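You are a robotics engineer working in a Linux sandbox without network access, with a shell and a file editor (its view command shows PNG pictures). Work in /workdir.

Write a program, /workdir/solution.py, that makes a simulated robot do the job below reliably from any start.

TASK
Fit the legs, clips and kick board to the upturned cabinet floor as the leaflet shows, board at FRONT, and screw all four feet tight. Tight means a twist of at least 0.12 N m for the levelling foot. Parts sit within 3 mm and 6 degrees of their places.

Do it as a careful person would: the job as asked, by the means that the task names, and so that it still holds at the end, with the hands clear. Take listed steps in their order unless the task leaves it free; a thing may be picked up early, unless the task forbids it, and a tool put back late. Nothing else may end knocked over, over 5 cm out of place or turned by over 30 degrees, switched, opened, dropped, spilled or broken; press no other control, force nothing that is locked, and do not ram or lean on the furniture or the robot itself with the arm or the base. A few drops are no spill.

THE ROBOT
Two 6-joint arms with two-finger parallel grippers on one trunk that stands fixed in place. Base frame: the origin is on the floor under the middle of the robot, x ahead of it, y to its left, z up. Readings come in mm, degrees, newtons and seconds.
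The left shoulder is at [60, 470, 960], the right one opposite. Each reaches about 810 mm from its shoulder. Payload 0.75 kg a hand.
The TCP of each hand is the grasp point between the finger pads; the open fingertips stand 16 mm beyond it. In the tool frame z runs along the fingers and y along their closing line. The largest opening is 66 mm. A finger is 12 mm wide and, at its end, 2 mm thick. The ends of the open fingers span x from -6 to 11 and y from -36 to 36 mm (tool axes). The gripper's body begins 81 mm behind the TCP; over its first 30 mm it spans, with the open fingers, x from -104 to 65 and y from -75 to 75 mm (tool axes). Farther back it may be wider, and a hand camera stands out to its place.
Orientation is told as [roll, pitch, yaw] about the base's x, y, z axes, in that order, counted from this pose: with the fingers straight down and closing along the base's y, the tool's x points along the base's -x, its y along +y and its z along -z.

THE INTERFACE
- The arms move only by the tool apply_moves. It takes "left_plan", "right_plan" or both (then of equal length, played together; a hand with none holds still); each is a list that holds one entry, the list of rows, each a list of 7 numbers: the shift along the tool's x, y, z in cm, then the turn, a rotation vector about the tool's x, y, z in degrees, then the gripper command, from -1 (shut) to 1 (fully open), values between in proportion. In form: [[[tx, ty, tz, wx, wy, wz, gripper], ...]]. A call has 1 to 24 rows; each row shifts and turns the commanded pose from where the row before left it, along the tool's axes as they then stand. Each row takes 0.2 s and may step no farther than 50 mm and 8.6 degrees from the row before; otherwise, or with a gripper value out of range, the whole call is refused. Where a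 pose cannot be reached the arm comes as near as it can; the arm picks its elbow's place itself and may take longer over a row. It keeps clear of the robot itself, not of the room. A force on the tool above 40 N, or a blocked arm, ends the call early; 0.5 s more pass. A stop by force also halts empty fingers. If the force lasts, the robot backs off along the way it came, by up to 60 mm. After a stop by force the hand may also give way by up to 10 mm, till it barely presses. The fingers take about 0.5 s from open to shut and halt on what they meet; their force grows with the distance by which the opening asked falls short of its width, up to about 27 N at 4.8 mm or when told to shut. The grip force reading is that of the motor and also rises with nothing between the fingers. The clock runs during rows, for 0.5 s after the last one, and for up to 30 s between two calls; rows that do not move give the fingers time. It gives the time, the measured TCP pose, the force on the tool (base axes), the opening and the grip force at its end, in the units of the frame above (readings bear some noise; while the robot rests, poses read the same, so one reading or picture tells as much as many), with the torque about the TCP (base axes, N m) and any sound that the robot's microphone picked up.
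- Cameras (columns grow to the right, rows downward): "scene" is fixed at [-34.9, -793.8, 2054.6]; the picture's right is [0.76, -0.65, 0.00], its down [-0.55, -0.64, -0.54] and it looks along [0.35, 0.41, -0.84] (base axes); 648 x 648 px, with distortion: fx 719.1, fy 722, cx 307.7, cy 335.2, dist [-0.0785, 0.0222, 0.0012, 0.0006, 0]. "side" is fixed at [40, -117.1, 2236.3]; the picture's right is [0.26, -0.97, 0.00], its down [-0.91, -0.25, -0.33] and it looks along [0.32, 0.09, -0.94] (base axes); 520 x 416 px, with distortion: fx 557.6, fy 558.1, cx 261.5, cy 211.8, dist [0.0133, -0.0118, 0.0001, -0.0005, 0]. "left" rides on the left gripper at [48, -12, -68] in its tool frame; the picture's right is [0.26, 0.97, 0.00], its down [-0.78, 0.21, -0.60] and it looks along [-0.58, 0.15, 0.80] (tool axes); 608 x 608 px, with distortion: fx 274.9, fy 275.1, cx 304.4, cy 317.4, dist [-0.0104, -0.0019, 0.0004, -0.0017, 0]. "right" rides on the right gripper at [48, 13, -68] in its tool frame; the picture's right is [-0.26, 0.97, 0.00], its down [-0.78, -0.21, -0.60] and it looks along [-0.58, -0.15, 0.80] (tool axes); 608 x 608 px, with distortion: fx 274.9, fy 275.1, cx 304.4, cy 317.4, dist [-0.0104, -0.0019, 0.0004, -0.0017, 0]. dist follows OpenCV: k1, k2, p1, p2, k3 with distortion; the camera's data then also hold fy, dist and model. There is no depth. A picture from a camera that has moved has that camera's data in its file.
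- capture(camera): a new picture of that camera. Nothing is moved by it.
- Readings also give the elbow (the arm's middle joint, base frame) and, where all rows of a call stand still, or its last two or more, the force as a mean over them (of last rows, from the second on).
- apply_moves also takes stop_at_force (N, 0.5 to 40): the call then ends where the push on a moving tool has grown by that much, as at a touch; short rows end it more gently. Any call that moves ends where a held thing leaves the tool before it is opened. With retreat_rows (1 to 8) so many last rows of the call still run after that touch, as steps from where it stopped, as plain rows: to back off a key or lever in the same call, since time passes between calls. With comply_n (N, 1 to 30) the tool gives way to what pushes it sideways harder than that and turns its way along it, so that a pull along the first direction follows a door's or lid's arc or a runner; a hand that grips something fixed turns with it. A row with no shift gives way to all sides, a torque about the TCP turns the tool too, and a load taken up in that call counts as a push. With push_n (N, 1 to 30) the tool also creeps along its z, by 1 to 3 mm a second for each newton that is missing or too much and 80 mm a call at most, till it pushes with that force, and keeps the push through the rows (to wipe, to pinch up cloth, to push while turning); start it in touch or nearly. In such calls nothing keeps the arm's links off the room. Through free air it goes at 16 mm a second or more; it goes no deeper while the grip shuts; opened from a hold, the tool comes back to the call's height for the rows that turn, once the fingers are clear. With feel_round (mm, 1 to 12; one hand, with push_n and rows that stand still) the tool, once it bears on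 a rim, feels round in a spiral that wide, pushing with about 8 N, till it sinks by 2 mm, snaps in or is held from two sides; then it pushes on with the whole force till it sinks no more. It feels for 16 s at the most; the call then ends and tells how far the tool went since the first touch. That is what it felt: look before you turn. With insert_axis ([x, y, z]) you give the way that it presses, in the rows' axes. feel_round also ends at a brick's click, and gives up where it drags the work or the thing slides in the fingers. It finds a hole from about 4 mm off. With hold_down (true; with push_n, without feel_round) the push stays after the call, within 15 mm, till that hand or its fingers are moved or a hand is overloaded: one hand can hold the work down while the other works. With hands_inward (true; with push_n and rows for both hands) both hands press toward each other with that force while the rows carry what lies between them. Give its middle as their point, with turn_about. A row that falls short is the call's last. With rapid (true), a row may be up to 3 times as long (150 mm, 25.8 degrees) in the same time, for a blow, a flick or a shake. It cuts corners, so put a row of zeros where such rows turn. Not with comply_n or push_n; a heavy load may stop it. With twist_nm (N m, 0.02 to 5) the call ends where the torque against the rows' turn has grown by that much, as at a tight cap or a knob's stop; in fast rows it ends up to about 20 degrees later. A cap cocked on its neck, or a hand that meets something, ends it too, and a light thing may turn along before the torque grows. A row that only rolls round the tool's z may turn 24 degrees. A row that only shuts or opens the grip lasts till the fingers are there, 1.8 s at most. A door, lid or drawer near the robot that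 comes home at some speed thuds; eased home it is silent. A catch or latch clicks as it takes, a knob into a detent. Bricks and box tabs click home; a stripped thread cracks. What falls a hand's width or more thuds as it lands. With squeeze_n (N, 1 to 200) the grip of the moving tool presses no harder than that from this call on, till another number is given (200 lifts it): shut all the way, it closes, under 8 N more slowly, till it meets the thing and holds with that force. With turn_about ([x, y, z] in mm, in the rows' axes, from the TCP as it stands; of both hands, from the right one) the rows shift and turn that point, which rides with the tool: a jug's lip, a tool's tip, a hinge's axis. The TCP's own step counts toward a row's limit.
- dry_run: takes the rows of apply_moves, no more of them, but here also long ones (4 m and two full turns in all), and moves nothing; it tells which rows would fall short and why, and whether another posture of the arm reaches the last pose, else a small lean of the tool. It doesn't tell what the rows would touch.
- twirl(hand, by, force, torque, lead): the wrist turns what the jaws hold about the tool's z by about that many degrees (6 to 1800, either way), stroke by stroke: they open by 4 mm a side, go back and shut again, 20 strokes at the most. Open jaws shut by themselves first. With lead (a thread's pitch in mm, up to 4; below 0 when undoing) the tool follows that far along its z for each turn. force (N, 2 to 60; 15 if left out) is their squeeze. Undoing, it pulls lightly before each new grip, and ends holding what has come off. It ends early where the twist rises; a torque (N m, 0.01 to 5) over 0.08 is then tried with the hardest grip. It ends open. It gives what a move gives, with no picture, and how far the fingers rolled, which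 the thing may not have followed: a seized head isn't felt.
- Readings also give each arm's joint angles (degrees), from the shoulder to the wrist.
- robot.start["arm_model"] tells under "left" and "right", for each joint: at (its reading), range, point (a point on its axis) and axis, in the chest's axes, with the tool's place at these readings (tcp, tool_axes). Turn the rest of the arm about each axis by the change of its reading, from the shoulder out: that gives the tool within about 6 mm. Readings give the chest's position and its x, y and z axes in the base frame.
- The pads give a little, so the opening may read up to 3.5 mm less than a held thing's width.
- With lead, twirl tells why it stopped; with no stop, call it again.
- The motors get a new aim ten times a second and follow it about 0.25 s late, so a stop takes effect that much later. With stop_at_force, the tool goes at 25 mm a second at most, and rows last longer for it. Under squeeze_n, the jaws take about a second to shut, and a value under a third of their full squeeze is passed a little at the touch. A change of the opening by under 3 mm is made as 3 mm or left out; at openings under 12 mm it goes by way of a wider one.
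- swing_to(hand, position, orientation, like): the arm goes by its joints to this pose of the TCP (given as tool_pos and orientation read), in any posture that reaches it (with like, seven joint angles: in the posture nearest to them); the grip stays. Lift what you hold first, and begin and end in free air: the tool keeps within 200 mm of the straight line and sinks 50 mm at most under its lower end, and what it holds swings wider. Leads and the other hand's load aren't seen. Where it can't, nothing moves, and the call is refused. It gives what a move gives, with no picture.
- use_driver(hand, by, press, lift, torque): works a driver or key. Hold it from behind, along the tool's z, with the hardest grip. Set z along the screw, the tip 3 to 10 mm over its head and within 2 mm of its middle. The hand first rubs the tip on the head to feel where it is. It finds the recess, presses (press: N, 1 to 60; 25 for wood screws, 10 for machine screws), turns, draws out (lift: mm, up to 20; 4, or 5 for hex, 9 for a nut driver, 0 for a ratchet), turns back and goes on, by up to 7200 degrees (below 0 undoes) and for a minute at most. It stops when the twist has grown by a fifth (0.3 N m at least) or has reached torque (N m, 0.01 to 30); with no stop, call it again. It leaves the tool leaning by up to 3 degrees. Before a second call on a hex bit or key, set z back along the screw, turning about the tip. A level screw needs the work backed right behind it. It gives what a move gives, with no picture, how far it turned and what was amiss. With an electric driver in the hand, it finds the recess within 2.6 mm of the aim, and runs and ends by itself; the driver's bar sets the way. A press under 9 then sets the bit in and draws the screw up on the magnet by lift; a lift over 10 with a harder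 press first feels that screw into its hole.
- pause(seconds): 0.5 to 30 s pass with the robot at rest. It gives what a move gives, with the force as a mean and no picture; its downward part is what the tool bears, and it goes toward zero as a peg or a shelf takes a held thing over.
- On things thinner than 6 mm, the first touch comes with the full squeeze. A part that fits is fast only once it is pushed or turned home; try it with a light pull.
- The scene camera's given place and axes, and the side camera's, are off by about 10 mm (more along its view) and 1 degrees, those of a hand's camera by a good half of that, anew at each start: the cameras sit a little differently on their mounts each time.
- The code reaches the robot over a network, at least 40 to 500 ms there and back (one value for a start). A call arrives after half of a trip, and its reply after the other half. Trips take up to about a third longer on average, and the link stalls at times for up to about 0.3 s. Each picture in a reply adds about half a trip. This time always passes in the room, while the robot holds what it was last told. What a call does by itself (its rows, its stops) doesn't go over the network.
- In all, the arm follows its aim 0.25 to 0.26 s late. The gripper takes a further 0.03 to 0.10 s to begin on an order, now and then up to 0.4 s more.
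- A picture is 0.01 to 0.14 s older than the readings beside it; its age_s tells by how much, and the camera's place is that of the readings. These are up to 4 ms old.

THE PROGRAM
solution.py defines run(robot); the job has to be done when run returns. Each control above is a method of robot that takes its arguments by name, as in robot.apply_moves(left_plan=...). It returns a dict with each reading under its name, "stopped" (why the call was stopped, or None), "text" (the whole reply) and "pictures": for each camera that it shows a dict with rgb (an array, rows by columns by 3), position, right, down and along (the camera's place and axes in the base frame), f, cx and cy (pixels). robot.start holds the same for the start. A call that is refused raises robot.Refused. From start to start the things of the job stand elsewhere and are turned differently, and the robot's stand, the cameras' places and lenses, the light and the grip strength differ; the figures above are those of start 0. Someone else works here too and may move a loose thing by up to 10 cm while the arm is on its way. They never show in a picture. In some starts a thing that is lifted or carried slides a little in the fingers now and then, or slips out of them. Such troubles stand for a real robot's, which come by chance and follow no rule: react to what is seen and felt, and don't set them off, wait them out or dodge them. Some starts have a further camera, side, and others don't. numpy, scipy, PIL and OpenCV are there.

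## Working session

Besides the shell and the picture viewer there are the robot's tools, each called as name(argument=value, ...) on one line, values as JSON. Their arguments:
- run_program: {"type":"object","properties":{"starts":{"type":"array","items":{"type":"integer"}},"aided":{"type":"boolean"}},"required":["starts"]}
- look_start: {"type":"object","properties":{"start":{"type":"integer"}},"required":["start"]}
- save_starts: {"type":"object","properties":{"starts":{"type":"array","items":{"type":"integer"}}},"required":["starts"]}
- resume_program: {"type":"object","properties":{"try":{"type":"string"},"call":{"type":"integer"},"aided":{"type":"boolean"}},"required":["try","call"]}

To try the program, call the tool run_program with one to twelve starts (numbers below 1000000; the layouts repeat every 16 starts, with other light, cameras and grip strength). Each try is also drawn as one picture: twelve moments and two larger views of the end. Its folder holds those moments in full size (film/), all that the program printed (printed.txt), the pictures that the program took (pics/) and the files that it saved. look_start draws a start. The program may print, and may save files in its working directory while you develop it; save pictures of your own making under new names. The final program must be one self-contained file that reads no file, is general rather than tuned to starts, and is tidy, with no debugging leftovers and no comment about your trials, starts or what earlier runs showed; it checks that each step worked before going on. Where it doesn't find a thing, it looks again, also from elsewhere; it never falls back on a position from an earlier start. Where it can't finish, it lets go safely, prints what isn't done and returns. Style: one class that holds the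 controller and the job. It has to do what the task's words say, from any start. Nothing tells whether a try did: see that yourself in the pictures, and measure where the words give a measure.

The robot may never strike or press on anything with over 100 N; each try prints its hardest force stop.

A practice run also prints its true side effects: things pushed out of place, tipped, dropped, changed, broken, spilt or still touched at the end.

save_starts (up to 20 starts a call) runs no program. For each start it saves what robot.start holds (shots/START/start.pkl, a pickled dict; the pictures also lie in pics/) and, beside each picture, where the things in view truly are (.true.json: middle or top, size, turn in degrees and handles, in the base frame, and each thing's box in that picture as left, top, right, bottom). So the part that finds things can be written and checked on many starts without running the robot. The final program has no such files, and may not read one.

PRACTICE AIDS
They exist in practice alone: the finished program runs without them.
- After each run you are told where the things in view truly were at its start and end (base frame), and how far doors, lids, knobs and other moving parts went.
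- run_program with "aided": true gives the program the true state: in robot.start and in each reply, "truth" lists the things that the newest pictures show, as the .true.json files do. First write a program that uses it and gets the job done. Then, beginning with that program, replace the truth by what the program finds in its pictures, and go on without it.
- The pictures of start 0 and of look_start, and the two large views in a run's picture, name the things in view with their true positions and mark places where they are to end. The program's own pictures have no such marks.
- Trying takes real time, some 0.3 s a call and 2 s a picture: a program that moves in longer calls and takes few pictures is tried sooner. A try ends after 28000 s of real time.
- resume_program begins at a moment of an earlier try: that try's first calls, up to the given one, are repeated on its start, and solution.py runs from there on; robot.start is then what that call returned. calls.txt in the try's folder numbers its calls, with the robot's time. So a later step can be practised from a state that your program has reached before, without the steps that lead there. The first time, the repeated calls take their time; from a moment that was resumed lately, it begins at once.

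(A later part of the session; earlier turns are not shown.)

```bash
cd /workdir; cat src/00* src/10* src/20* src/30* 2>/dev/null
```

```text
"""Fits legs, clips, kick board and levelling feet to an upturned cabinet floor.

The hand cameras match outlines of the parts to their pictures. One Kalman filter holds the
poses of all parts together with the errors of both arms, so every move is aimed by what was
last seen. Lengths are in mm and angles in degrees; a pose is a 4 x 4 matrix.
"""
import re
from contextlib import suppress
from types import SimpleNamespace as Record

import cv2
import numpy as np
from scipy.spatial.transform import Rotation


# ---------------------------------------------------------------- poses

def pose(position=(0, 0, 0), axes=None):
    T = np.eye(4)
    T[:3, 3] = position
    if axes is not None:
        T[:3, :3] = axes
    return T


def inv(T):
    return pose(-T[:3, :3].T @ T[:3, 3], T[:3, :3].T)


def apply(T, points):
    return np.asarray(points, float) @ T[:3, :3].T + T[:3, 3]


def twist(v):
    """The pose for a shift and a rotation vector."""
    return pose(v[:3], Rotation.from_rotvec(v[3:], degrees=True).as_matrix())


def untwist(T):
    return np.r_[T[:3, 3], Rotation.from_matrix(T[:3, :3]).as_rotvec(degrees=True)]


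def adjoint(T):
    """Carries a small twist from the frame with pose T over to the frame that T is given in."""
    R = T[:3, :3]
    return np.block([[R, np.radians(np.cross(T[:3, 3], R.T).T)], [0 * R, R]])


def unit(v):
    return v / (np.linalg.norm(v, axis=-1, keepdims=True) + 1e-12)


def rot_y(angle):
    c, s = np.cos(np.radians(angle)), np.sin(np.radians(angle))
    return np.array([[c, 0, s], [0, 1, 0], [-s, 0, c]])


def rot_z(angle):
    c, s = np.cos(np.radians(angle)), np.sin(np.radians(angle))
    return np.array([[c, -s, 0], [s, c, 0], [0, 0, 1]])


def upright(position, yaw=0.0):
    return pose(position, rot_z(yaw))


def raised(T, height):
    return pose((0, 0, height)) @ T


def yaw_of(T):
    return np.degrees(np.arctan2(T[1, 0] - T[0, 1], T[0, 0] + T[1, 1]))


def lean_of(T):
    return np.degrees(np.arccos(np.clip(T[2, 2], -1, 1)))


def stands(T):
    return T[2, 2] > 0.85


def wrapped(angle, period=360.0):
    return (angle + period / 2) % period - period / 2


def between(A, B, share):
    step = untwist(inv(A) @ B)
    return A @ twist(step * share)


def facing(position, target):
    """A pose whose z points at the target."""
    z = unit(target - position)
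    x = unit(np.cross((0.01, 1, 0), z))
    return pose(position, np.c_[x, np.cross(z, x), z])


FINGERS_DOWN = np.diag([-1.0, 1.0, -1.0])


def hand_pose(position, heading, tilt):
    """Fingers that point down, tilted forward toward the heading, and close on a level line."""
    return pose(position, rot_z(heading) @ rot_y(-tilt) @ FINGERS_DOWN)


# ---------------------------------------------------------------- arm kinematics
# Joints: base, shoulder, elbow, forearm roll, wrist pitch, wrist roll.

UPPER_ARM, ELBOW_OFFSET, FOREARM, HAND = 305.85, 11.227, 300.0, 199.7
REACH = 602.0

# The range that is used of each joint, and over how many degrees the cost of nearing its ends falls off.
JOINT_LOW = np.array([-120, -60, 30, -125, 6, -168])
JOINT_HIGH = np.array([120, 68, 165, 125, 120, 168])
JOINT_EASE = np.array([5, 2.5, 10, 5, 5, 5])

# The joints are soft: degrees by which they sag and stick (in part for each metre of lever on
# which the hand's weight acts), and the N m that a degree of lead gives.
SAG = np.array([0, -2.9, -0.7, 0, -2.0, 0])
FRICTION = np.array([0.1, 0.35, 0.25, 0.14, 0.14, 0.14])
FRICTION_BY_LOAD = np.array([0, 1.85, 0, 0, 0, 0])
STIFFNESS = np.array([2.7, 2.7, 2.7, 1.0, 1.0, 1.0])


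def links(shoulder, q):
    """The tool's pose, and a point and the axis of each joint."""
    upper = rot_z(q[0]) @ rot_y(q[1])
    fore = upper @ rot_y(q[2])
    rolled = fore @ rot_z(q[3])
    tool = rolled @ rot_y(q[4]) @ rot_z(q[5])
    elbow = shoulder + UPPER_ARM * (upper @ rot_y(ELBOW_OFFSET))[:, 2]
    wrist = elbow + FOREARM * fore[:, 2]
    points = np.array([shoulder, shoulder, elbow, wrist, wrist, wrist])
    axes = np.array([(0, 0, 1), upper[:, 1], upper[:, 1], fore[:, 2], rolled[:, 1], tool[:, 2]])
    return pose(wrist + HAND * tool[:, 2], tool), points, axes


def forward(shoulder, q):
    return links(shoulder, q)[0]


def inverse(shoulder, T, limit=605.0):
    """Joint angles for tool poses; beyond the limit the wrist is drawn toward the shoulder."""
    x, y, z = (T[..., :3, 3] - HAND * T[..., :3, 2] - shoulder).T
    span = np.clip(np.sqrt(x * x + y * y + z * z), 50, limit)
    bend = np.arccos((span ** 2 - UPPER_ARM ** 2 - FOREARM ** 2) / (2 * UPPER_ARM * FOREARM))
    lean = (np.arctan2(np.hypot(x, y), z)
            - np.arctan2(FOREARM * np.sin(bend), UPPER_ARM + FOREARM * np.cos(bend)))
    base, offset = np.arctan2(y, x), np.radians(ELBOW_OFFSET)
    M = Rotation.from_euler('zy', -np.transpose([base, lean + bend])).as_matrix() @ T[..., :3, :3]
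    return np.degrees([base, lean - offset, bend + offset, np.arctan2(M[..., 1, 2], M[..., 0, 2]),
                       np.arccos(M[..., 2, 2].clip(-1, 1)), np.arctan2(M[..., 2, 1], -M[..., 2, 0])]).T


def levers(shoulder, q, behind=0.0):
    """Torque on each joint (N m) of 1 N that pulls down at a point behind the TCP."""
    T, points, axes = links(shoulder, q)
    at = T[:3, 3] - behind * T[:3, 2]
    return (np.cross(at - points, (0, 0, -1)) * axes).sum(1) / 1000


# ---------------------------------------------------------------- shapes of the parts

# Each material has a colour for its sides and one for its top, which catches more light.
COLOURS = dict(black=((35, 35, 37), (45, 45, 47)), rim=((35, 35, 37), (85, 85, 87)),
               panel=((90, 70, 42), (175, 140, 95)), table=((130, 155, 130), (130, 155, 130)),
               oak=((130, 88, 48), (130, 88, 48)), grey=((60, 62, 62), (125, 125, 130)),
               red=((90, 30, 25), (185, 70, 65)), steel=((70, 68, 62), (210, 210, 215)),
               blue=((50, 90, 170), (50, 90, 170)), other=((140, 140, 130), (140, 140, 130)),
               vague=((1, 1, 1), (1, 1, 1)))
MATERIALS = list(COLOURS)
VAGUE = MATERIALS.index('vague')
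GLARE = dict(black=(0, 0, 0.42), rim=(0, 0, 0.42), red=(0, 0, 0.42), oak=(0.3, 0.2, 0.12))
FACES = np.log(np.reshape(list(COLOURS.values()), (-1, 3)))


def contrast(a, b):
    """Weights of red, green and blue that answer to a step from face a to face b."""
    step = FACES[b] - FACES[a]
    light, hue = step.mean(), step - step.mean()
    weights = np.zeros(3)
    if abs(light) > 0.55:
        weights += np.sign(light) / 5
    if np.linalg.norm(hue) > 0.12 and a // 2 != b // 2:
        weights += unit(hue) * (1.0 if weights.any() else 1.5)
    return weights


CONTRAST = np.array([[contrast(a, b) for b in range(len(FACES))] for a in range(len(FACES))])


def box(material, x0, x1, y0, y1, z0, z1):
    return Record(form='box', material=MATERIALS.index(material), lit=z1,
                  low=np.array([x0, y0, z0], float), high=np.array([x1, y1, z1], float))


def cylinder(material, x, y, radius, z0, z1, bore=0.0, shaded=False):
    return Record(form='cylinder', material=MATERIALS.index(material), lit=z1 + shaded,
                  centre=np.array([x, y], float), radius=radius, z0=z0, z1=z1, bore=bore)


def decal(material, corners, z):
    return Record(form='decal', material=MATERIALS.index(material),
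                  corners=np.array(corners, float), z=z, lit=z)


# The panel's x points away from FRONT and its y to the left; z counts from the table.
TABLE_Z = 750.0
PANEL_TOP, SOCKET_FLOOR, SOCKET_TOP, CLIP_SEAT = 18.0, 22.0, 38.0, 42.0
SOCKETS = {('front', 'left'): (-58.0, 105.0), ('front', 'right'): (-58.0, -105.0),
           ('rear', 'left'): (88.0, 105.0), ('rear', 'right'): (88.0, -105.0)}
FOOT_HEIGHT, BOARD_HEIGHT, REST_HEIGHT = 36.0, 92.0, 8.0
FOOT_START, FOOT_END, PITCH = 92.0, 82.5, 3.0
EYE, PIN = 36.0, 17.75

SHAPES = {
    'table': [box('table', -2000, 2000, -2000, 2000, -40, 0)],
    'panel': [box('panel', -130, 130, -145, 145, 0, PANEL_TOP),
              decal('blue', [(-100, 0), (-78.3, -19.7), (-78.3, 19.7)], PANEL_TOP + 0.1)]
    + [solid for x, y in SOCKETS.values() for solid in (
        cylinder('black', x, y, 30.8, PANEL_TOP, 21.6),
        box('rim', x - 18, x + 18, y - 18, y + 18, 21.6, SOCKET_TOP),
        decal('vague', np.add((x, y), [(-14, -14), (14, -14), (14, 14), (-14, 14)]), SOCKET_TOP + 0.1))],
    'leg': [box('black', -11.8, 11.8, -11.8, 11.8, 0.6, 16), cylinder('black', 0, 0, 21.9, 16, 20),
            cylinder('black', 0, 0, 15.85, 20, 59.7), cylinder('black', 0, 0, 12.75, 59.7, 85.6)],
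    'clip': [cylinder('red', 0, 0, 20.2, 0, 14, 16.8), cylinder('red', -EYE, 0, 7.6, 0, 14, 3.8),
             box('red', -29.5, -18, -6, 6, 0, 14)],
    'foot': [cylinder('grey', 0, 0, 18.7, 0, 28), cylinder('grey', 0, 0, 25.85, 28, 34.5, shaded=True),
             cylinder('grey', 0, 0, 24.1, 34.5, FOOT_HEIGHT)],
    'board': [box('oak', -7.75, 7.75, -145, 145, 0, BOARD_HEIGHT)]
    + [solid for y in (-105, 105) for solid in (
        box('steel', 7.75, 9.25, y - 11.3, y + 11.3, 45.6, 64.2),
        box('steel', 7.75, 21.45, y - 8, y + 8, 38.7, 46.4),
        cylinder('steel', PIN, y, 2.7, 28.3, 38.7))],
    'rest': [box('panel', -32, 32, -75, 75, 0, REST_HEIGHT)]
    + [box('panel', x - 4.15, x + 4.15, y - 13, y + 13, REST_HEIGHT, 25.4)
       for x in (-13.55, 13.55) for y in (-58, 58)],
    'leaflet': [box('other', 0, 100, -165, 270, 0, 300)],
}
LEAFLET = pose((147, 0, 0), rot_y(20))


def hit(solid, origin, rays):
    """How far along each ray it meets the solid."""
    with np.errstate(divide='ignore', invalid='ignore'):
        if solid.form == 'decal':
            t = (solid.z - origin[2]) / rays[:, 2]
            p = origin[:2] + t[:, None] * rays[:, :2]
            inside = t > 0
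            for a, b in zip(solid.corners, np.roll(solid.corners, -1, 0)):
                inside &= (b[0] - a[0]) * (p[:, 1] - a[1]) > (b[1] - a[1]) * (p[:, 0] - a[0])
            return np.where(inside, t, np.inf)
        if solid.form == 'box':
            a, b = (solid.low - origin) / rays, (solid.high - origin) / rays
            enter, leave = np.minimum(a, b).max(1), np.maximum(a, b).min(1)
        else:
            offset = origin[:2] - solid.centre
            square, middle = (rays[:, :2] ** 2).sum(1), -rays[:, :2] @ offset

            def crossings(radius):
                half = np.sqrt(middle ** 2 - square * (offset @ offset - radius ** 2))
                return (middle - half) / square, (middle + half) / square

            a, b = (solid.z0 - origin[2]) / rays[:, 2], (solid.z1 - origin[2]) / rays[:, 2]
            near, far = crossings(solid.radius)
            enter, leave = np.maximum(near, np.minimum(a, b)), np.minimum(far, np.maximum(a, b))
            if solid.bore:
                near, far = crossings(solid.bore)
                enter = np.where((near < enter) & (enter < far), far, enter)
        return np.where((enter < leave) & (enter > 0), enter, np.inf)


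def edges(solid, eye):
    """Points along the solid's edges and outline, about evenly as the eye sees them, with their directions."""
    lines, points, directions = [], [], []
    if solid.form == 'box':
        for k in range(3):
            for first in (solid.low, solid.high):
                for second in (solid.low, solid.high):
                    a = solid.low.copy()
                    a[(k + 1) % 3], a[(k + 2) % 3] = first[(k + 1) % 3], second[(k + 2) % 3]
                    lines.append((a, a + np.eye(3)[k] * (solid.high - solid.low)))
    elif solid.form == 'decal':
        corners = np.c_[solid.corners, np.full(len(solid.corners), solid.z)]
        lines = list(zip(corners, np.roll(corners, -1, 0)))
    else:
        to_eye = eye[:2] - solid.centre
        bearing = np.arctan2(to_eye[1], to_eye[0])
        for radius in filter(None, (solid.radius, solid.bore)):
            a = bearing + np.linspace(0, 2 * np.pi, int(10 + 2 * radius), endpoint=False)
            for z in (solid.z0, solid.z1):
                points.append(np.c_[solid.centre + radius * np.c_[np.cos(a), np.sin(a)], z + 0 * a])
                directions.append(np.c_[-np.sin(a), np.cos(a), 0 * a])
        half = np.arccos(min(1.0, solid.radius / (np.linalg.norm(to_eye) + 1e-9)))
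        for a in (bearing + half, bearing - half):
            x, y = solid.centre + solid.radius * np.array([np.cos(a), np.sin(a)])
            lines.append((np.array([x, y, solid.z0]), np.array([x, y, solid.z1])))
    for a, b in lines:
        length = np.linalg.norm(b - a)
        n, way = int(np.clip(length / 2, 1, 24 + length / 7)), (b - a) / length
        nearest = (eye - a) @ way
        aside = np.linalg.norm(a + nearest * way - eye) + 40
        angles = np.linspace(*np.arctan2((-nearest, length - nearest), aside), 2 * n + 1)[1::2]
        points.append(a + way * (nearest + aside * np.tan(angles))[:, None])
        directions.append(np.tile(way, (n, 1)))
    return np.vstack(points), np.vstack(directions)


def distance(solid, points):
    """Signed distance of points from a box or a cylinder."""
    if solid.form == 'box':
        out = np.maximum(solid.low - points, points - solid.high)
    else:
        out = np.c_[np.linalg.norm(points[:, :2] - solid.centre, axis=1) - solid.radius,
                    np.maximum(solid.z0 - points[:, 2], points[:, 2] - solid.z1)]
    return np.linalg.norm(np.maximum(out, 0), axis=1) + np.minimum(out.max(1), 0)


HULLS = {kind: np.vstack([edges(s, np.array([999.0, 0, 0]))[0][::5] for s in shape])
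         for kind, shape in SHAPES.items()}
BOUNDS = {kind: box('other', *np.c_[hull.min(0), hull.max(0)].ravel()) for kind, hull in HULLS.items()}


def gaps(kind, T, points, far=40.0):
    """How far points are from a thing at pose T; farther ones count as that far."""
    local, out = apply(inv(T), points), np.full(len(points), far)
    near = ((local > BOUNDS[kind].low - far) & (local < BOUNDS[kind].high + far)).all(1)
    if near.any():
        out[near] = np.min([distance(s, local[near]) for s in SHAPES[kind] if s.form != 'decal'], 0)
    return np.minimum(out, far)


# A finger seen from its tip: the corners there, and how its far inner edge and its near outer
# edge run back toward the palm (for the finger at +y, less half the opening).
TIP_FAR, TIP_NEAR = np.array([-0.5, 0, 16]), np.array([9.2, 2.1, 16])
EDGE_FAR, EDGE_NEAR = np.array([-0.359, 0.098, -1]), np.array([0.203, 0.426, -1])
FULL_OPENING = 66.0


def finger_edges(opening):
    """Points on the outline of both fingers, their directions and the way into the finger."""
    runs = ((TIP_FAR, EDGE_FAR, 45, 30, (3, 1, -2)), (TIP_NEAR, EDGE_NEAR, 28, 30, (-3, 0, -1)),
            (TIP_FAR, np.array([1.0, 0, 0]), 8.2, 8, (0, 0.3, -3)))
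    rows = [np.array([start + (0, opening / 2, 0) + t * way, unit(way), inward]) * (1, side, 1)
            for side in (1, -1) for start, way, length, n, inward in runs
            for t in np.linspace(1.5, length, n)]
    return np.transpose(rows, (1, 0, 2))


def block(xs, ys, zs):
    return np.array(np.meshgrid(xs, ys, zs), float).reshape(3, -1).T
< truncated lines 353-387 >
...se((-axes[0, 2] * middle, 0, -axes[2] @ (radius, 0, height)), axes)


ALL_ROUND = range(0, 360, 10)
LEG_HOLDS = hold(47, (3, 0), range(20, 61, 5), least=35) + hold(76, (4, 6), range(20, 61, 5), 4, 45)
FOOT_HOLDS = hold(31, (3.5, 5), range(0, 61, 5)) + hold(32, (4.5, 11), range(0, 61, 5), 1.5)

# Of each part: its weight (N), the least and greatest width that the grip reads, the opening with
# which the fingers go round it, the tilt of the hand that suits it, how high above its grip the hand
# looks at it, the turn after which it looks the same, the turns in which it may be set aside, the
# heights above its seat at which it may catch on the way in (each with a lead toward FRONT), the turn
# by which it is wiggled there, the push that seats it, how far above the seat it may be let go, how
# far it may sit off (sideways, upward, in angle), and its grips.
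PARTS = {
    'leg': Record(weight=0.4, widths=(21, 34), opening=50, tilt=40, hover=70, period=90, yaws=(0, 30, 60),
                  catches=[(16, 0)], wiggle=7, push=5, slack=9, limits=(3, 3, 6),
                  grips=grips(ALL_ROUND, LEG_HOLDS)),
    'clip': Record(weight=0.1, widths=(35, 43), opening=58, tilt=15, hover=40, period=360, yaws=range(-60, 61, 30),
                   catches=[(66, 0), (40, 0)], wiggle=0, push=3, slack=12, limits=(2.8, 2.5, 4.5),
                   grips=grips(np.r_[-50:51:10, 130:231:10], hold(10, (4.5, 10), range(0, 46, 5)))),
    'board': Record(weight=2.0, widths=(12, 19), opening=44, tilt=10, hover=50, period=360, yaws=range(-105, 16, 15),
                    catches=[(38, 4), (10, 0)], wiggle=0.6, push=4, slack=6, limits=(1.8, 2.5, 4),
                    grips=grips((90, 270), hold(78, (3, 0), range(-10, 41, 5), least=-10))),
    'foot': Record(weight=0.4, widths=(33, 54), opening=66, tilt=20, hover=40, period=10, yaws=(0,),
                   catches=[(16, 0)], wiggle=0, push=1, slack=10, limits=(4, 6, 9),
                   grips=grips(ALL_ROUND, FOOT_HOLDS)),
}

# The poses in which a part that fell may lie (on its side first), and its grips then.
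FALLEN = {
    'leg': Record(poses=[resting(98.5, 21.9, 20, 43)], grips=grips(ALL_ROUND, LEG_HOLDS + hold(
        45, (4, 8), np.outer((1, -1), (45, 50, 55, 60, 80, 100, 120)).ravel(), least=35))),
    'foot': Record(poses=[resting(75.7, 25.85, 28, 18), resting(180, 0, FOOT_HEIGHT, 18)], grips=grips(
        ALL_ROUND, FOOT_HOLDS + hold(31, (3.5, 5), (-55, -50, -45, -40, -35, 75, -75))
        + hold(9, (4.5, 9), np.outer((1, -1), (110, 120, 125, 130, 135, 180)).ravel()))),
}


def seat(kind, socket):
    """A part's pose on the panel when it has been put in its place."""
    if kind == 'board':
        return pose((SOCKETS['front', 'left'][0] - EYE - PIN, 0, PANEL_TOP))
    return pose((*SOCKETS[socket], dict(leg=SOCKET_FLOOR, clip=CLIP_SEAT, foot=FOOT_START)[kind]))


CORNERS = [('rear', 'left'), ('rear', 'right'), ('front', 'left'), ('front', 'right')]
ORDER = ([('leg', corner) for corner in CORNERS] + [('clip', corner) for corner in CORNERS[:1:-1]]
         + [('board', ('front',))] + [('foot', corner) for corner in CORNERS])


# ---------------------------------------------------------------- pictures

def read_picture(picture):
    u, _, vt = np.linalg.svd(np.array([picture['right'], picture['down'], picture['along']]).T)
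    rgb = np.asarray(picture['rgb'], np.float32)
    return Record(image=cv2.GaussianBlur(rgb, (0, 0), 0.7), slopes={},
                  focal=np.array([picture['f'], picture.get('fy', picture['f'])]),
                  centre=np.array([picture['cx'], picture['cy']]),
                  dist=np.array(picture.get('dist', np.zeros(5)), float),
                  told=pose(picture['position'], u @ vt), hidden=np.zeros(rgb.shape[:2], np.uint8))


def project(view, points):
    """Pixels of points that are given in the camera's frame."""
    depth = np.maximum(points[..., 2], 1e-3)
    x, y = np.clip(points[..., 0] / depth, -3, 3), np.clip(points[..., 1] / depth, -3, 3)
    k1, k2, p1, p2, k3 = view.dist
    r = np.minimum(x * x + y * y, 3)
    gain = 1 + r * (k1 + r * (k2 + r * k3))
    return np.stack([x * gain + 2 * p1 * x * y + p2 * (r + 2 * x * x),
                     y * gain + 2 * p2 * x * y + p1 * (r + 2 * y * y)], -1) * view.focal + view.centre


def rays_of(view, pixels):
    rays = np.concatenate([(pixels - view.centre) / view.focal, np.ones_like(pixels[..., :1])], -1)
    for _ in range(3):
        rays[..., :2] += (pixels - project(view, rays)) / view.focal
    return rays


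def sample(image, pixels):
    flat = pixels.reshape(-1, 2).astype(np.float32)
    grid = np.resize(flat, (len(flat) // 1024 + 1, 1024, 2))
    out = cv2.remap(image, grid, None, cv2.INTER_LINEAR, borderMode=cv2.BORDER_REPLICATE)
    return out.reshape(-1, *image.shape[2:])[:len(flat)].reshape(pixels.shape[:-1] + image.shape[2:])


def in_sight(view, pixels, margin=3):
    rows, columns = view.hidden.shape
    u, v = np.round(pixels[..., 0]).astype(int), np.round(pixels[..., 1]).astype(int)
    return ((u >= margin) & (u < columns - margin) & (v >= margin) & (v < rows - margin)
            & (view.hidden[np.clip(v, 0, rows - 1), np.clip(u, 0, columns - 1)] == 0))


def hide_fingers(view, mount, opening):
    for side in (1, -1):
        far, near, far_back, near_back = project(view, apply(inv(mount), (np.array(
            [TIP_FAR, TIP_NEAR, TIP_FAR + 30 * EDGE_FAR, TIP_NEAR + 30 * EDGE_NEAR + (1.5, 1, 0)])
            + (0, opening / 2, 0)) * (1, side, 1)))
        wedge = [far, near, near + 2000 * unit(near_back - near), far + 2000 * unit(far_back - far)]
        cv2.fillPoly(view.hidden, [np.round(wedge).astype(np.int32)], 1)
    view.hidden = cv2.dilate(view.hidden, np.ones((9, 9), np.uint8))


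def cast(scene, rays):
    """Depth, face and index of what each ray meets; a scene lists (kind, pose in the camera).

    A glossy face that is seen at a flat angle may mirror the light, so its colour is vague.
    """
    depth = np.full(len(rays), np.inf)
    face, index = np.full(len(rays), 2 * MATERIALS.index('other')), np.full(len(rays), -1)
    for i, (kind, T) in enumerate(scene):
        origin, turned = inv(T)[:3, 3], rays @ T[:3, :3]
        for solid in SHAPES[kind]:
            t = hit(solid, origin, turned)
            nearer = t < depth
            points = origin + t[nearer, None] * turned[nearer]
            on_top = points[:, 2] > solid.lit - 1e-4
            normal = (np.minimum(points - solid.low, solid.high - points) < 1e-4 if solid.form == 'box'
                      else on_top[:, None] & (False, False, True))
            glare = (normal & (np.abs(unit(turned[nearer])) < GLARE.get(MATERIALS[solid.material], 0))).any(1)
            depth[nearer], index[nearer] = t[nearer], i
            face[nearer] = np.where(glare, 2 * VAGUE, 2 * solid.material + on_top)
    return depth, face, index


def normals_of(view, T, points, directions):
    pixels = project(view, apply(T, points))
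    along = unit(project(view, apply(T, points + 0.1 * directions)) - pixels)
    return pixels, np.c_[-along[:, 1], along[:, 0]]


def contour(view, scene, i):
    """The visible edges of the scene's i-th thing at which the colour changes."""
    kind, T = scene[i]
    parts = [edges(solid, inv(T)[:3, 3]) for solid in SHAPES[kind]]
    points, directions = (np.vstack(column) for column in zip(*parts))
    own = np.concatenate([np.full(len(p), s.material) for (p, _), s in zip(parts, SHAPES[kind])])
    pixels, normals = normals_of(view, T, points, directions)
    depth = apply(T, points)[:, 2]
    keep = (depth > 15) & in_sight(view, pixels)
    points, pixels, normals, depth, own = (a[keep] for a in (points, pixels, normals, depth, own))
    beside = np.vstack([pixels + step * normals for step in (-0.05, 0.05, -2, 2)])
    reach, face, index = (a.reshape(4, -1) for a in cast(scene, rays_of(view, beside)))
    mine = (index[:2] == i) & (face[:2] // 2 == own) & (np.abs(reach[:2] - depth) < 3)
    weights = CONTRAST[face[2], face[3]]
    keep = (mine.any(0) & (reach[:2].min(0) > depth - 3) & (face // 2 != VAGUE).all(0)
            & ((weights * CONTRAST[face[0], face[1]]).sum(1) > 0.05)
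            & ((face[:2] // 2 == face[2:] // 2) & (index[:2] == index[2:])).all(0))
    inner = (index[2] == index[3]) & (face[2] // 2 == face[3] // 2)
    return Record(points=points[keep], normals=normals[keep], weights=weights[keep], inner=inner[keep])


def seek(view, pixels, normals, weights, reach):
    """Offset of the best fitting edge along each normal, and its strength (0 where none is).

    Hue changes more softly than lightness does. Where the hue is right, a shadow may have
    turned the step in lightness round.
    """
    steps = np.arange(-reach - 3.5, reach + 3.51, 0.5)
    line = pixels[:, None] + steps[:, None] * normals[:, None]
    along = (normals[:, ::-1] * (1, -1))[:, None]
    colour = sum(sample(view.image, line + k * along) for k in (-1.2, 0, 1.2)) / 3
    level, gain = np.log(colour + 10), weights.mean(1, keepdims=True)
    light = (level[:, 9:-3] - level[:, 3:-9]).sum(2)
    hue = np.einsum('nsk,nk->ns', level[:, 12:] - level[:, :-12], weights - gain)
    expected = np.maximum(gain * light + hue, np.minimum(np.abs(light) / 5, 3 * hue)).clip(0)
    sharpness = 3 + np.linalg.norm(colour[:, 7:-5] - colour[:, 5:-7], axis=2)
    score, steps = np.sqrt(expected) * sharpness * in_sight(view, line[:, 6:-6], 1), steps[6:-6]
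    n, k = np.arange(len(pixels)), 1 + np.argmax((score * np.exp(-0.5 * (steps / reach) ** 2))[:, 1:-1], 1)
    before, peak, after = (score[n, k + j] for j in (-1, 0, 1))
    shift = np.clip(0.5 * (before - after) / np.minimum(before - 2 * peak + after, -1e-6), -1, 1)
    return steps[k] + 0.5 * shift, np.where(peak > 0.9 * np.maximum(before, after), expected[n, k], 0)


def edge_support(view, points, normals, weights, blur):
    """For each of many placings of a contour's points: how well the picture's edges match it."""
    if blur not in view.slopes:
        smooth = np.log(cv2.GaussianBlur(view.image, (0, 0), blur) + 10)
        view.slopes[blur] = [cv2.Sobel(smooth, cv2.CV_32F, *d) * (blur / 8) for d in ((1, 0), (0, 1))]
    pixels = project(view, points)
    gx, gy = ((sample(g, pixels) * weights).sum(-1) for g in view.slopes[blur])
    across = gx * normals[:, 0] + gy * normals[:, 1]
    match = across * np.abs(across) / (gx * gx + gy * gy + 0.035 ** 2)
    return (match * in_sight(view, pixels)).mean(-1)


def thinned(outline, count):
    pick = np.linspace(0, len(outline.points) - 1, min(count, len(outline.points))).astype(int)
    return outline.points[pick], outline.normals[pick], outline.weights[pick]


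def align(view, T, outline, spread, blurs=(4, 4, 3, 3, 2, 2, 1.5, 1.5)):
    """Random search for the twist after pose T, of about that covariance, that fits the picture."""
    points, normals, weights = thinned(outline, 160)
    rng = np.random.default_rng(0)
    mean = best = np.zeros(6)
    for blur in blurs:
        tries = np.vstack([best, rng.multivariate_normal(mean, spread, 400, check_valid='ignore')])
        turns = Rotation.from_rotvec(tries[:, 3:], degrees=True).as_matrix()
        moved = apply(T, points @ turns.transpose(0, 2, 1) + tries[:, None, :3])
        support = edge_support(view, moved, normals, weights, blur)
        elite = tries[np.argsort(-support)[:20]]
        best, mean, spread = elite[0], elite.mean(0), 0.2 * spread + 0.8 * np.cov(elite.T)
    return best, support.max()


def edge_rows(view, T, outline, reach):
    """Misses (pixels) of a contour at pose T, their weights, and their change with each point.

    An edge between two faces of one material, or one in white glare, counts only where it shows.
    """
    points = apply(T, outline.points)
    pixels = project(view, points)
    offset, strength = seek(view, pixels, outline.normals, outline.weights, reach)
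    slope = np.stack([((project(view, points + 0.01 * e) - pixels) * outline.normals).sum(1) / 0.01
                      for e in np.eye(3)], 1)
    weight = np.minimum(strength / 0.15, 1) / (1 + (offset / (0.3 * reach)) ** 2)
    fits = (strength > 0.05) & (np.abs(offset) < np.clip(0.45 * view.focal[0] / points[:, 2], 1.3, 2))
    white = sample(view.image, pixels[:, None] + [[-2], [2]] * outline.normals[:, None]).min(2).max(1) > 200
    keep = np.where(outline.inner, strength > 0.15, fits | ~white)
    keep |= keep.sum() < 10
    return Record(miss=-offset[keep], weight=weight[keep], points=points[keep], slope=slope[keep], fits=fits[keep])


def twist_rows(rows, frame):
    """Change of the misses with a twist of a frame (its pose in the camera) that carries them."""
    slope = rows.slope @ frame[:3, :3]
    return np.c_[slope, np.radians(np.cross(apply(inv(frame), rows.points), slope))]


def is_plain(view, points):
    """Whether the picture has about one lightness at these points, given in the camera's frame."""
    pixels = project(view, points)
    level = np.log(sample(view.image, pixels).mean(1) + 10)[in_sight(view, pixels)]
    return len(level) < 8 or np.percentile(np.abs(level - np.median(level)), 60) < 0.2


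def calibrate_mount(views, shut, told_mount):
    """The hand camera's true pose on the tool, and how well it fits the fingers in the views.

    The first view differs from the one with shut fingers only where fingers are or were.
    """
    points, directions, inward = finger_edges(views[0].opening)
    pixels, normals = normals_of(views[0], inv(told_mount), points, directions)
    into = project(views[0], apply(inv(told_mount), points + 0.1 * inward)) - pixels
    normals *= -np.sign((into * normals).sum(1))[:, None]
    outline = Record(points=points, normals=normals, weights=np.full(points.shape, 1 / 3),
                     inner=np.zeros(len(points), bool))
    ratio = np.log(views[0].image + 10) - np.log(shut.image + 10)
    changed = np.minimum(np.linalg.norm(ratio - np.median(ratio[:150], (0, 1)), axis=2), 0.4)
    shifts = np.mgrid[-15:15.1:0.8, -15:15.1:0.8, -28:28.1:1.6].reshape(3, -1).T
    pixels = project(views[0], apply(inv(told_mount), points[::3]) - shifts[:, None])
    score = sum(-np.sign(k) * sample(changed, pixels + k * normals[::3]).mean(1) for k in (-6, -2, 2, 6))
    error = np.r_[shifts[np.argmax(score)], 0, 0, 0]
    prior = 1 / np.array([5, 5, 10, 0.3, 0.3, 0.3]) ** 2
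    for reach in (5, 4, 3, 3, 2, 2):
        found = [edge_rows(view, inv(told_mount @ twist(error)), outline, reach) for view in views]
        J = -np.vstack([twist_rows(rows, np.eye(4)) for rows in found])
        weight = np.concatenate([rows.weight for rows in found]) / len(views)
        miss = np.concatenate([rows.miss for rows in found])
        error -= np.linalg.solve(J.T @ (J * weight[:, None]) + np.diag(prior),
                                 J.T @ (weight * miss) + prior * error)
    return told_mount @ twist(error), np.concatenate([rows.fits for rows in found]).mean()
```

```bash
cd /workdir; sed -n 185,232p src/20_shapes.py; cat src/32* src/35* src/40*
```

```text
            for t in np.linspace(1.5, length, n)]
    return np.transpose(rows, (1, 0, 2))


def block(xs, ys, zs):
    return np.array(np.meshgrid(xs, ys, zs), float).reshape(3, -1).T


# The rest of the hand: the fingers' rail, a housing on one side, the camera on the other, the wrist.
BODY = np.vstack([block((-31, 0, 33), np.linspace(-76, 76, 11), (-73, -98)),
                  block((-104, -80, -56), (-25, 0, 25), (-95, -135)),
                  block((42, 56, 70), (-26, -9, 9, 26), (-62, -78, -95)),
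                  block((-36, 0, 36), (-36, -12, 12, 36), (-115, -140, -165, -190, -215, -240))])


def hand_points(opening):
    """Points on the hand's surface, but for the very tips of the fingers, in the tool's frame."""
    z = np.array([10, 3, -6, -16, -26, -36, -46, -56, -68])
    far, near, thick = (np.interp(-z, (-16, 46, 56, 68), values) for values in (
        (-1, -27, -26, -23), (10, 31, 29, 23), (3, 31, 31, 31)))
    return np.vstack([BODY] + [np.c_[x, side * (opening / 2 + y), z] for side in (1, -1)
                               for x in (far, (far + near) / 2, near) for y in (0 * z, thick / 2, thick)])


def hold(height, pad, tilts, cost=0.0, least=0):
    """Ways to bring a point of the pads to a part's axis, and the least tilt of the hand at which its
    camera sees the end of the part that is to go in."""
    return [Record(pose=hand_pose((0, 0, height), 0, tilt) @ pose((-pad[0], 0, -pad[1])), cost=cost,
                   blind=tilt < least) for tilt in tilts]


def grips(turns, holds):
    """Tool poses on a part, by their turn about its axis and their hold."""
    return Record(poses=np.array([[upright((0, 0, 0), turn) @ way.pose for way in holds] for turn in turns]),
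                  cost=np.array([way.cost for way in holds]), blind=np.array([way.blind for way in holds]))


def resting(tilt, radius, height, middle):
    """The pose of a round part that lies tilted on a rim, with its middle over the origin."""
    axes = rot_y(tilt)
    return pose((-axes[0, 2] * middle, 0, -axes[2] @ (radius, 0, height)), axes)


ALL_ROUND = range(0, 360, 10)
LEG_HOLDS = hold(47, (3, 0), range(20, 61, 5), least=35) + hold(76, (4, 6), range(20, 61, 5), 4, 45)
FOOT_HOLDS = hold(31, (3.5, 5), range(0, 61, 5)) + hold(32, (4.5, 11), range(0, 61, 5), 1.5)

# Of each part: its weight (N), the least and greatest width that the grip reads, the opening with
# ---------------------------------------------------------------- where to try a part in a picture

# How a material's lightness, greenness and redness differ from the table's, and by how much they vary.
TONES = dict(table=((0, 0, 0), (0.5, 0.045, 0.2)), black=((-1.0, -0.1, 0), (0.7, 0.14, 0.35)),
             grey=((-0.25, -0.12, -0.07), (0.55, 0.07, 0.22)), panel=((0, -0.05, 0.48), (0.6, 0.12, 0.27)),
             oak=((-0.25, -0.1, 0.6), (0.8, 0.16, 0.42)), red=((-0.3, -0.38, 0.8), (0.9, 0.24, 0.55)),
             blue=((-0.3, -0.2, -0.8), (0.9, 0.25, 0.5)))
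UNSEEN, CELL = np.float32(0.3), 3.0
GRID = np.moveaxis(np.mgrid[200:900:CELL, -700:700:CELL], 0, -1)


def ring(radius, heights, count=12, centre=(0, 0)):
    a = np.linspace(0, 2 * np.pi, count, endpoint=False)
    return np.vstack([np.c_[centre + radius * np.c_[np.cos(a), np.sin(a)], z + 0 * a] for z in heights])


# Of each kind: the turns to try, and groups of its points that should look like a material
# (weight above zero) or should not.
PROBES = {
    'panel': (range(0, 360, 4), [
        ('panel', 0.4, block((-118, -15, 40, 120), (-135, -55, 55, 135), [18])),
        ('black', 0.4, np.vstack([ring(20, [22], 6, socket) for socket in SOCKETS.values()])),
        ('blue', 0.2, ring(3, [18], 3, (-86, 0))),
        ('panel', -0.3, np.vstack([block([-160], (-100, 0, 100), [18]), block((-90, 0, 90), (-165, 165), [18])]))]),
    'board': (range(0, 180, 2), [
        ('oak', 0.5, block((-4, 4), np.linspace(-100, 100, 5), (40, 70, 100))),
        ('oak', 0.4, block((-4, 4), (-141, -132, 132, 141), (40, 100))),
        ('panel', 0.25, block((-26, 26), (-70, -55, 55, 70), [8])),
        ('oak', -0.3, block((-14, 14), np.linspace(-138, 138, 7), [100])),
        ('oak', -0.4, block([0], (-160, -151, 151, 160), (40, 100))),
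        ('panel', -0.25, block((-26, 26), (-95, -82, 82, 95), [8]))]),
    'leg': ([0], [('black', 1.0, np.vstack([ring(18, [18]), ring(12, (35, 55)), ring(9, [78], 8)])),
                  ('black', -0.5, np.vstack([ring(28, [18]), ring(22, [55]), ring(19, [86])]))]),
    'foot': ([0], [('grey', 1.0, np.vstack([ring(21, [33]), ring(10, [33], 6), ring(14, [14], 6)])),
                   ('grey', -0.5, ring(33, [33], 16))]),
    'clip': ([0], [('red', 1.0, ring(18.5, (5, 12), 16)),
                   ('red', -0.5, np.vstack([ring(28, [7]), ring(5, [7], 6)]))]),
}


# The turns about its own axis among which a part's edges decide.
SPINS = dict(board=(0, 180), leg=range(0, 90, 5), clip=range(0, 360, 8))


def on_grid(view, camera, image, z, unseen):
    """The image as it lies on a level plane."""
    points = apply(inv(camera), np.dstack([GRID, z + 0 * GRID[..., 0]]))
    pixels = project(view, points)
    return np.where((points[..., 2] > 20) & in_sight(view, pixels), sample(image, pixels), unseen)


def likenesses(view, camera):
    """For each material, how much each pixel looks like it; the table is the greenest wide patch."""
    red, green, blue = np.moveaxis(np.log(view.image + 10), -1, 0)
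    tone = np.dstack([(red + green + blue) / 3, green - (red + blue) / 2, red - blue])
    patch = np.stack([on_grid(view, camera, tone[..., k].copy(), TABLE_Z, np.nan)[40:160:3, 110:360:3].ravel()
                      for k in range(3)], 1)
    patch = patch[(np.abs(patch[:, 2]) < 0.3) & (patch[:, 1] > 0.02)]
    table = np.median(patch[patch[:, 1] >= np.median(patch[:, 1])], 0) if len(patch) else (4.87, 0.11, 0)
    return {material: (1 / (1 + (((tone - table - middle) / spread) ** 2).sum(2) ** 3)).astype(np.float32)
            for material, (middle, spread) in TONES.items()}


def covered(view, scene):
    """The pixels at which the scene's things stand."""
    rows, columns = view.hidden.shape
    pixels = np.moveaxis(np.mgrid[2:rows:4, 2:columns:4][::-1], 0, -1).astype(float)
    index = cast(scene, rays_of(view, pixels.reshape(-1, 2)))[2].reshape(pixels.shape[:2])
    return cv2.resize((index >= 0).astype(np.uint8), (columns, rows), interpolation=cv2.INTER_NEAREST) > 0


def seeds(view, camera, likeness, kind, floor, stance):
    """The poses at which the colours look most like such a thing in this stance; floor holds the
    grid's heights."""
    yaws, groups = PROBES[kind]
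    if not stands(stance):
        yaws = range(0, 360, 15) if stance[2, 2] > -0.9 else [0]
        groups = [(material, weight, 3 * np.round(apply(stance, points) / 3)) for material, weight, points in groups]
    layers = {(material, z): on_grid(view, camera, likeness[material], floor + z, UNSEEN)
              for material, _, points in groups for z in np.unique(points[:, 2])}
    best, turn = np.zeros(floor.shape, np.float32), np.zeros(floor.shape)
    for yaw in yaws:
        score = sum(np.float32(weight / len(points)) * sum(
            np.roll(layers[material, z], (-round(x / CELL), -round(y / CELL)), (0, 1))
            for x, y, z in points @ rot_z(yaw).T) for material, weight, points in groups)
        best, turn = np.maximum(best, score), np.where(score > best, yaw, turn)
    peaks = np.argwhere((best == cv2.dilate(best, np.ones((15, 15)))) & (best > 0.42))
    return [upright((*GRID[i, j], floor[i, j]), turn[i, j]) @ stance
            for i, j in sorted(peaks, key=lambda peak: -best[tuple(peak)])]


# ---------------------------------------------------------------- routes

DETOUR = 5.0


def crowding(room):
    return ((9 / room.clip(0.5)) ** 2 - (9 / 40) ** 2).sum(0)


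def cheapest_route(costs):
    """From the cost of each hold at each place (start, goal, others): the least cost of up to
    four carries, the hold of the first one, and the places at which the thing is set down."""
    to_go, routes, options = costs[1], [[]] * costs.shape[1], []
    for _ in range(4):
        hold = np.argmin(costs[0] + to_go)
        options.append((costs[0, hold] + to_go[hold], hold, routes[hold]))
        onward = np.argmin(costs + to_go, 1)
        total = costs + (costs + to_go).min(1)[:, None] + DETOUR
        total[:2] = np.inf
        to_go, routes = total.min(0), [[k] + routes[onward[k]] for k in np.argmin(total, 0)]
    return min(options, key=lambda option: option[0])


# ---------------------------------------------------------------- the controller and the job

class Setback(Exception):
    """A step that didn't work out."""


# Spread of an arm's errors: shift of its base, offsets of its joints, their flex under gravity,
# a fixed twist of the tool, and a twist that changes from place to place.
LOCAL_SPREAD = np.array([1.0, 1.0, 1.0, 0.25, 0.25, 0.25])
ARM_SPREAD = np.r_[3, 3, 3, 1, 1.2, 1.5, 2, 2, 2, 0.7, 0.7, 1.5, 2, 2, 2, 1, 1, 1, LOCAL_SPREAD]

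# How far one picture is trusted: the weight of an edge point, the least error that it leaves in
# a thing's pose, the fewest points that count and the least share of them that must fit.
EDGE_WEIGHT = 1.0
SHAPE_SPREAD = np.array([0.15, 0.15, 0.25, 0.15, 0.15, 0.15])
FEW_POINTS, POOR_FIT, GOOD_FIT = 20, 0.35, 0.68

# How many things of each kind there are, in the order in which they are looked for.
COUNTS = dict(panel=1, board=1, leg=4, foot=4, clip=2)

# By how much a thing may have moved: unnoticed between two looks, when pushed and when it sank
# in the fingers (along level axes); unnoticed in the fingers and when it slid there (along the tool's).
AT_REST, PUSHED, SUNK = (0.1, 0.1, 0, 0, 0, 0.05), (7, 7, 0, 0, 0, 4), (0.1, 0.1, 7, 0.3, 0.3, 0.1)
HELD, SLID = (0.1, 0.02, 0.1, 0.05, 0.2, 0.05), (4, 0.2, 4, 0.5, 8, 0.5)

# How closely each part keeps to its place once it is in.
SEATED = dict(leg=(0.3, 0.3, 0.1, 0.3, 0.3, 1), clip=(0.6, 0.6, 0.1, 0.3, 0.3, 20),
              board=(3, 5, 0.1, 0.5, 0.1, 3), foot=(0.5, 0.5, 3, 0.5, 0.5, 1000))

# By how much a clip or the board may have moved while other parts were put in.
DISTURBED = dict(clip=(0.5, 0.5, 0.3, 0.5, 0.5, 5), board=(1.5, 1.5, 0.5, 0.3, 0.5, 0.5))

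# Poses from which the left hand, and mirrored the right one, views the table: place, heading, tilt.
SURVEY = [((400, 170, 1020), -30, -5), ((470, 330, 990), -15, 5), ((520, 220, 970), -10, 25),
          ((420, 80, 980), 0, 20)]
SEARCH = SURVEY + [((x, y, 990), -10, 0) for y in (100, 230, 360, 490) for x in (380, 490, 570) if x - y < 450]

# Where a part is tried when it doesn't go in as seen: shifts (mm) and turns (degrees).
RETRIES = [(0, 0, 0), (0, 0, 0), (0, 0, 1), (0, 0, -1), (1, 0, 0), (-1, 0, 0), (0, 1, 0), (0, -1, 0)]

# The squeezes (N) that run a foot down and that tighten it, at which the pads slip before the
# panel turns, and the twist (N m) that tells that it is tight.
RUNNING, TIGHTENING, TIGHT = 8, 11, 0.2


class Fitter:
    def __init__(self, robot):
        self.robot, self.reading = robot, robot.start
        self.covariance = np.zeros((0, 0))
        self.things, self.bare = [], np.zeros(GRID.shape[:2], np.uint8)
        self.lost_at = self.sought_at = np.array([500.0, 0.0])
        self.arms = [self.new_arm(side) for side in ('left', 'right')]
        self.steps = [Record(kind=kind, name=' '.join(socket + (kind,)), place=seat(kind, socket), thing=None,
                             done=False, failures=0) for kind, socket in ORDER]

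    # ------------------------------------------------------------ what is known

    def new_slots(self, spread):
        start = len(self.covariance)
        self.covariance = np.pad(self.covariance, (0, len(spread)))
        self.covariance[start:, start:] = np.diag(np.square(spread))
        return slice(start, start + len(spread))

    def new_arm(self, side):
        start = self.robot.start
        shoulder = np.add(start['chest position'], start['arm_model'][side]['point'][1])
        mount = inv(self.read_pose(side)) @ read_picture(start['pictures'][side]).told
        return Record(kind='arm', side=side, shoulder=shoulder, slots=self.new_slots(ARM_SPREAD),
                      errors=np.zeros(len(ARM_SPREAD)), q=inverse(shoulder, self.read_pose(side)),
                      told_mount=mount, mount=mount, command=None, opening=FULL_OPENING, held=None,
                      trim=np.zeros(6), outward=np.sign(shoulder[1]), parked=False)

    def new_thing(self, kind, T, spread, parent=None):
        """A thing at pose T on its parent: the room (None), the panel or an arm."""
        thing = Record(kind=kind, slots=self.new_slots(spread), parent=parent, local=T, fitted=False,
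                       share=0.0, points=0, trust=0.0, doubt=0, votes=np.zeros(len(SPINS.get(kind, ()))))
        self.things.append(thing)
        return thing

    def forget(self, thing):
        self.lost_at = self.pose_of(thing)[:2, 3]
        self.things = [other for other in self.things if other is not thing]

    def snapshot(self):
        return (self.covariance.copy(), list(self.things),
                [(body, dict(vars(body))) for body in self.arms + self.things])

    def restore(self, snapshot):
        self.covariance, self.things = snapshot[0].copy(), list(snapshot[1])
        for body, fields in snapshot[2]:
            vars(body).update(fields)

    def knows(self, thing):
        return any(thing is other for other in self.things)

    def all_of(self, kind):
        return [thing for thing in self.things if thing.kind == kind]

    @property
    def panel(self):
        return self.all_of('panel')[0]

    def read_pose(self, side):
        axes = Rotation.from_euler('xyz', self.reading[side + '_orientation'], degrees=True)
        return pose(self.reading[side + '_tool_pos'], axes.as_matrix() @ FINGERS_DOWN)

    def true_tool(self, arm, q, errors=None):
        e = arm.errors if errors is None else errors
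        q = q + e[3:9]
        q[[1, 2, 4]] += e[9:12] * levers(arm.shoulder, q, 120)[[1, 2, 4]] / (0.5, 0.3, 0.08)
        return forward(arm.shoulder + e[:3], q) @ twist(e[12:18] + e[18:])

    def joints_for(self, arm, T):
        """The joint readings at which the tool truly has this pose."""
        q = inverse(arm.shoulder, T, REACH)
        for _ in range(3):
            q = inverse(arm.shoulder, T @ inv(self.true_tool(arm, q)) @ forward(arm.shoulder, q), REACH)
        return q

    def pose_of(self, body):
        if body.kind == 'arm':
            return self.true_tool(body, body.q)
        return body.local if body.parent is None else self.pose_of(body.parent) @ body.local

    def errors_of(self, body):
        """The twist of a body in its own frame for each unit of the filter's state."""
        E = np.zeros((6, len(self.covariance)))
        if body.kind == 'arm':
            back = inv(self.pose_of(body))
            E[:, body.slots] = np.transpose([
                untwist(back @ self.true_tool(body, body.q, body.errors + step)) / 0.01
                for step in 0.01 * np.eye(len(body.errors))])
        else:
            E[:, body.slots] = np.eye(6)
            if body.parent is not None:
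                E += adjoint(inv(body.local)) @ self.errors_of(body.parent)
        return E

    def errors_between(self, thing, other):
        """The same for a thing as it is seen from another body, or from the room."""
        if other is None:
            return self.errors_of(thing)
        return (self.errors_of(thing)
                - adjoint(inv(self.pose_of(thing)) @ self.pose_of(other)) @ self.errors_of(other))

    def nudge(self, change):
        for arm in self.arms:
            arm.errors = arm.errors + change[arm.slots]
        for thing in self.things:
            thing.local = thing.local @ twist(change[thing.slots])

    def loosen(self, thing, spread, axes=None):
        """The thing may have moved by about this much, along level axes or the given ones."""
        T = self.pose_of(thing)
        turn = adjoint(inv(T) @ (upright(T[:3, 3], yaw_of(T)) if axes is None else axes))
        self.covariance[thing.slots, thing.slots] += turn @ np.diag(np.square(spread)) @ turn.T

    def reparent(self, thing, parent):
        change = np.eye(len(self.covariance))
        change[thing.slots] = self.errors_between(thing, parent)
        T = self.pose_of(thing)
        thing.parent, thing.local = parent, T if parent is None else inv(self.pose_of(parent)) @ T
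        self.covariance = change @ self.covariance @ change.T

    def turn(self, thing, angle):
        """Takes the thing to be turned about its own axis by about this angle."""
        change, turn = np.eye(len(self.covariance)), upright((0, 0, 0), angle)
        change[thing.slots, thing.slots] = adjoint(inv(turn))
        thing.local, self.covariance = thing.local @ turn, change @ self.covariance @ change.T
        thing.votes = np.roll(thing.votes, -round(angle / SPINS[thing.kind][1]))
        if thing.kind != 'board':
            self.loosen(thing, (0.3, 0.3, 0, 0, 0, 4), self.pose_of(thing))

    def constrain(self, thing, misses, spread):
        """Takes in that these functions of the thing's pose on its parent are about zero."""
        now = np.array(misses(thing.local))
        H = np.zeros((len(now), len(self.covariance)))
        H[:, thing.slots] = np.transpose([(misses(thing.local @ twist(step)) - now) / 0.01
                                          for step in 0.01 * np.eye(6)])
        P = self.covariance
        gain = P @ H.T @ np.linalg.inv(H @ P @ H.T + np.diag(np.square(spread)))
        self.covariance = P - gain @ H @ P
        self.nudge(-gain @ now)

    def lay(self, thing, T, spread=0.1):
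        """Takes in that the thing rests at the height and tilt of this pose on its parent."""
        tilt = 0.002 if stands(T) else 0.03
        self.constrain(thing, lambda U: U[2] - T[2], (tilt, tilt, tilt, spread if stands(T) else 1.0))

    def moved_to(self, arm, read):
        """Takes in a new reading; the farther the arm went, the less of its local error stays."""
        step = untwist(inv(forward(arm.shoulder, arm.q)) @ read)
        kept = np.exp(-np.linalg.norm(step[:3]) / 150 - np.linalg.norm(step[3:]) / 30 - 0.01)
        local = slice(arm.slots.stop - 6, arm.slots.stop)
        arm.q = inverse(arm.shoulder, read)
        arm.errors[-6:] *= kept
        self.covariance[local] *= kept
        self.covariance[:, local] *= kept
        self.covariance[local, local] += (1 - kept ** 2) * np.diag(LOCAL_SPREAD ** 2)
```

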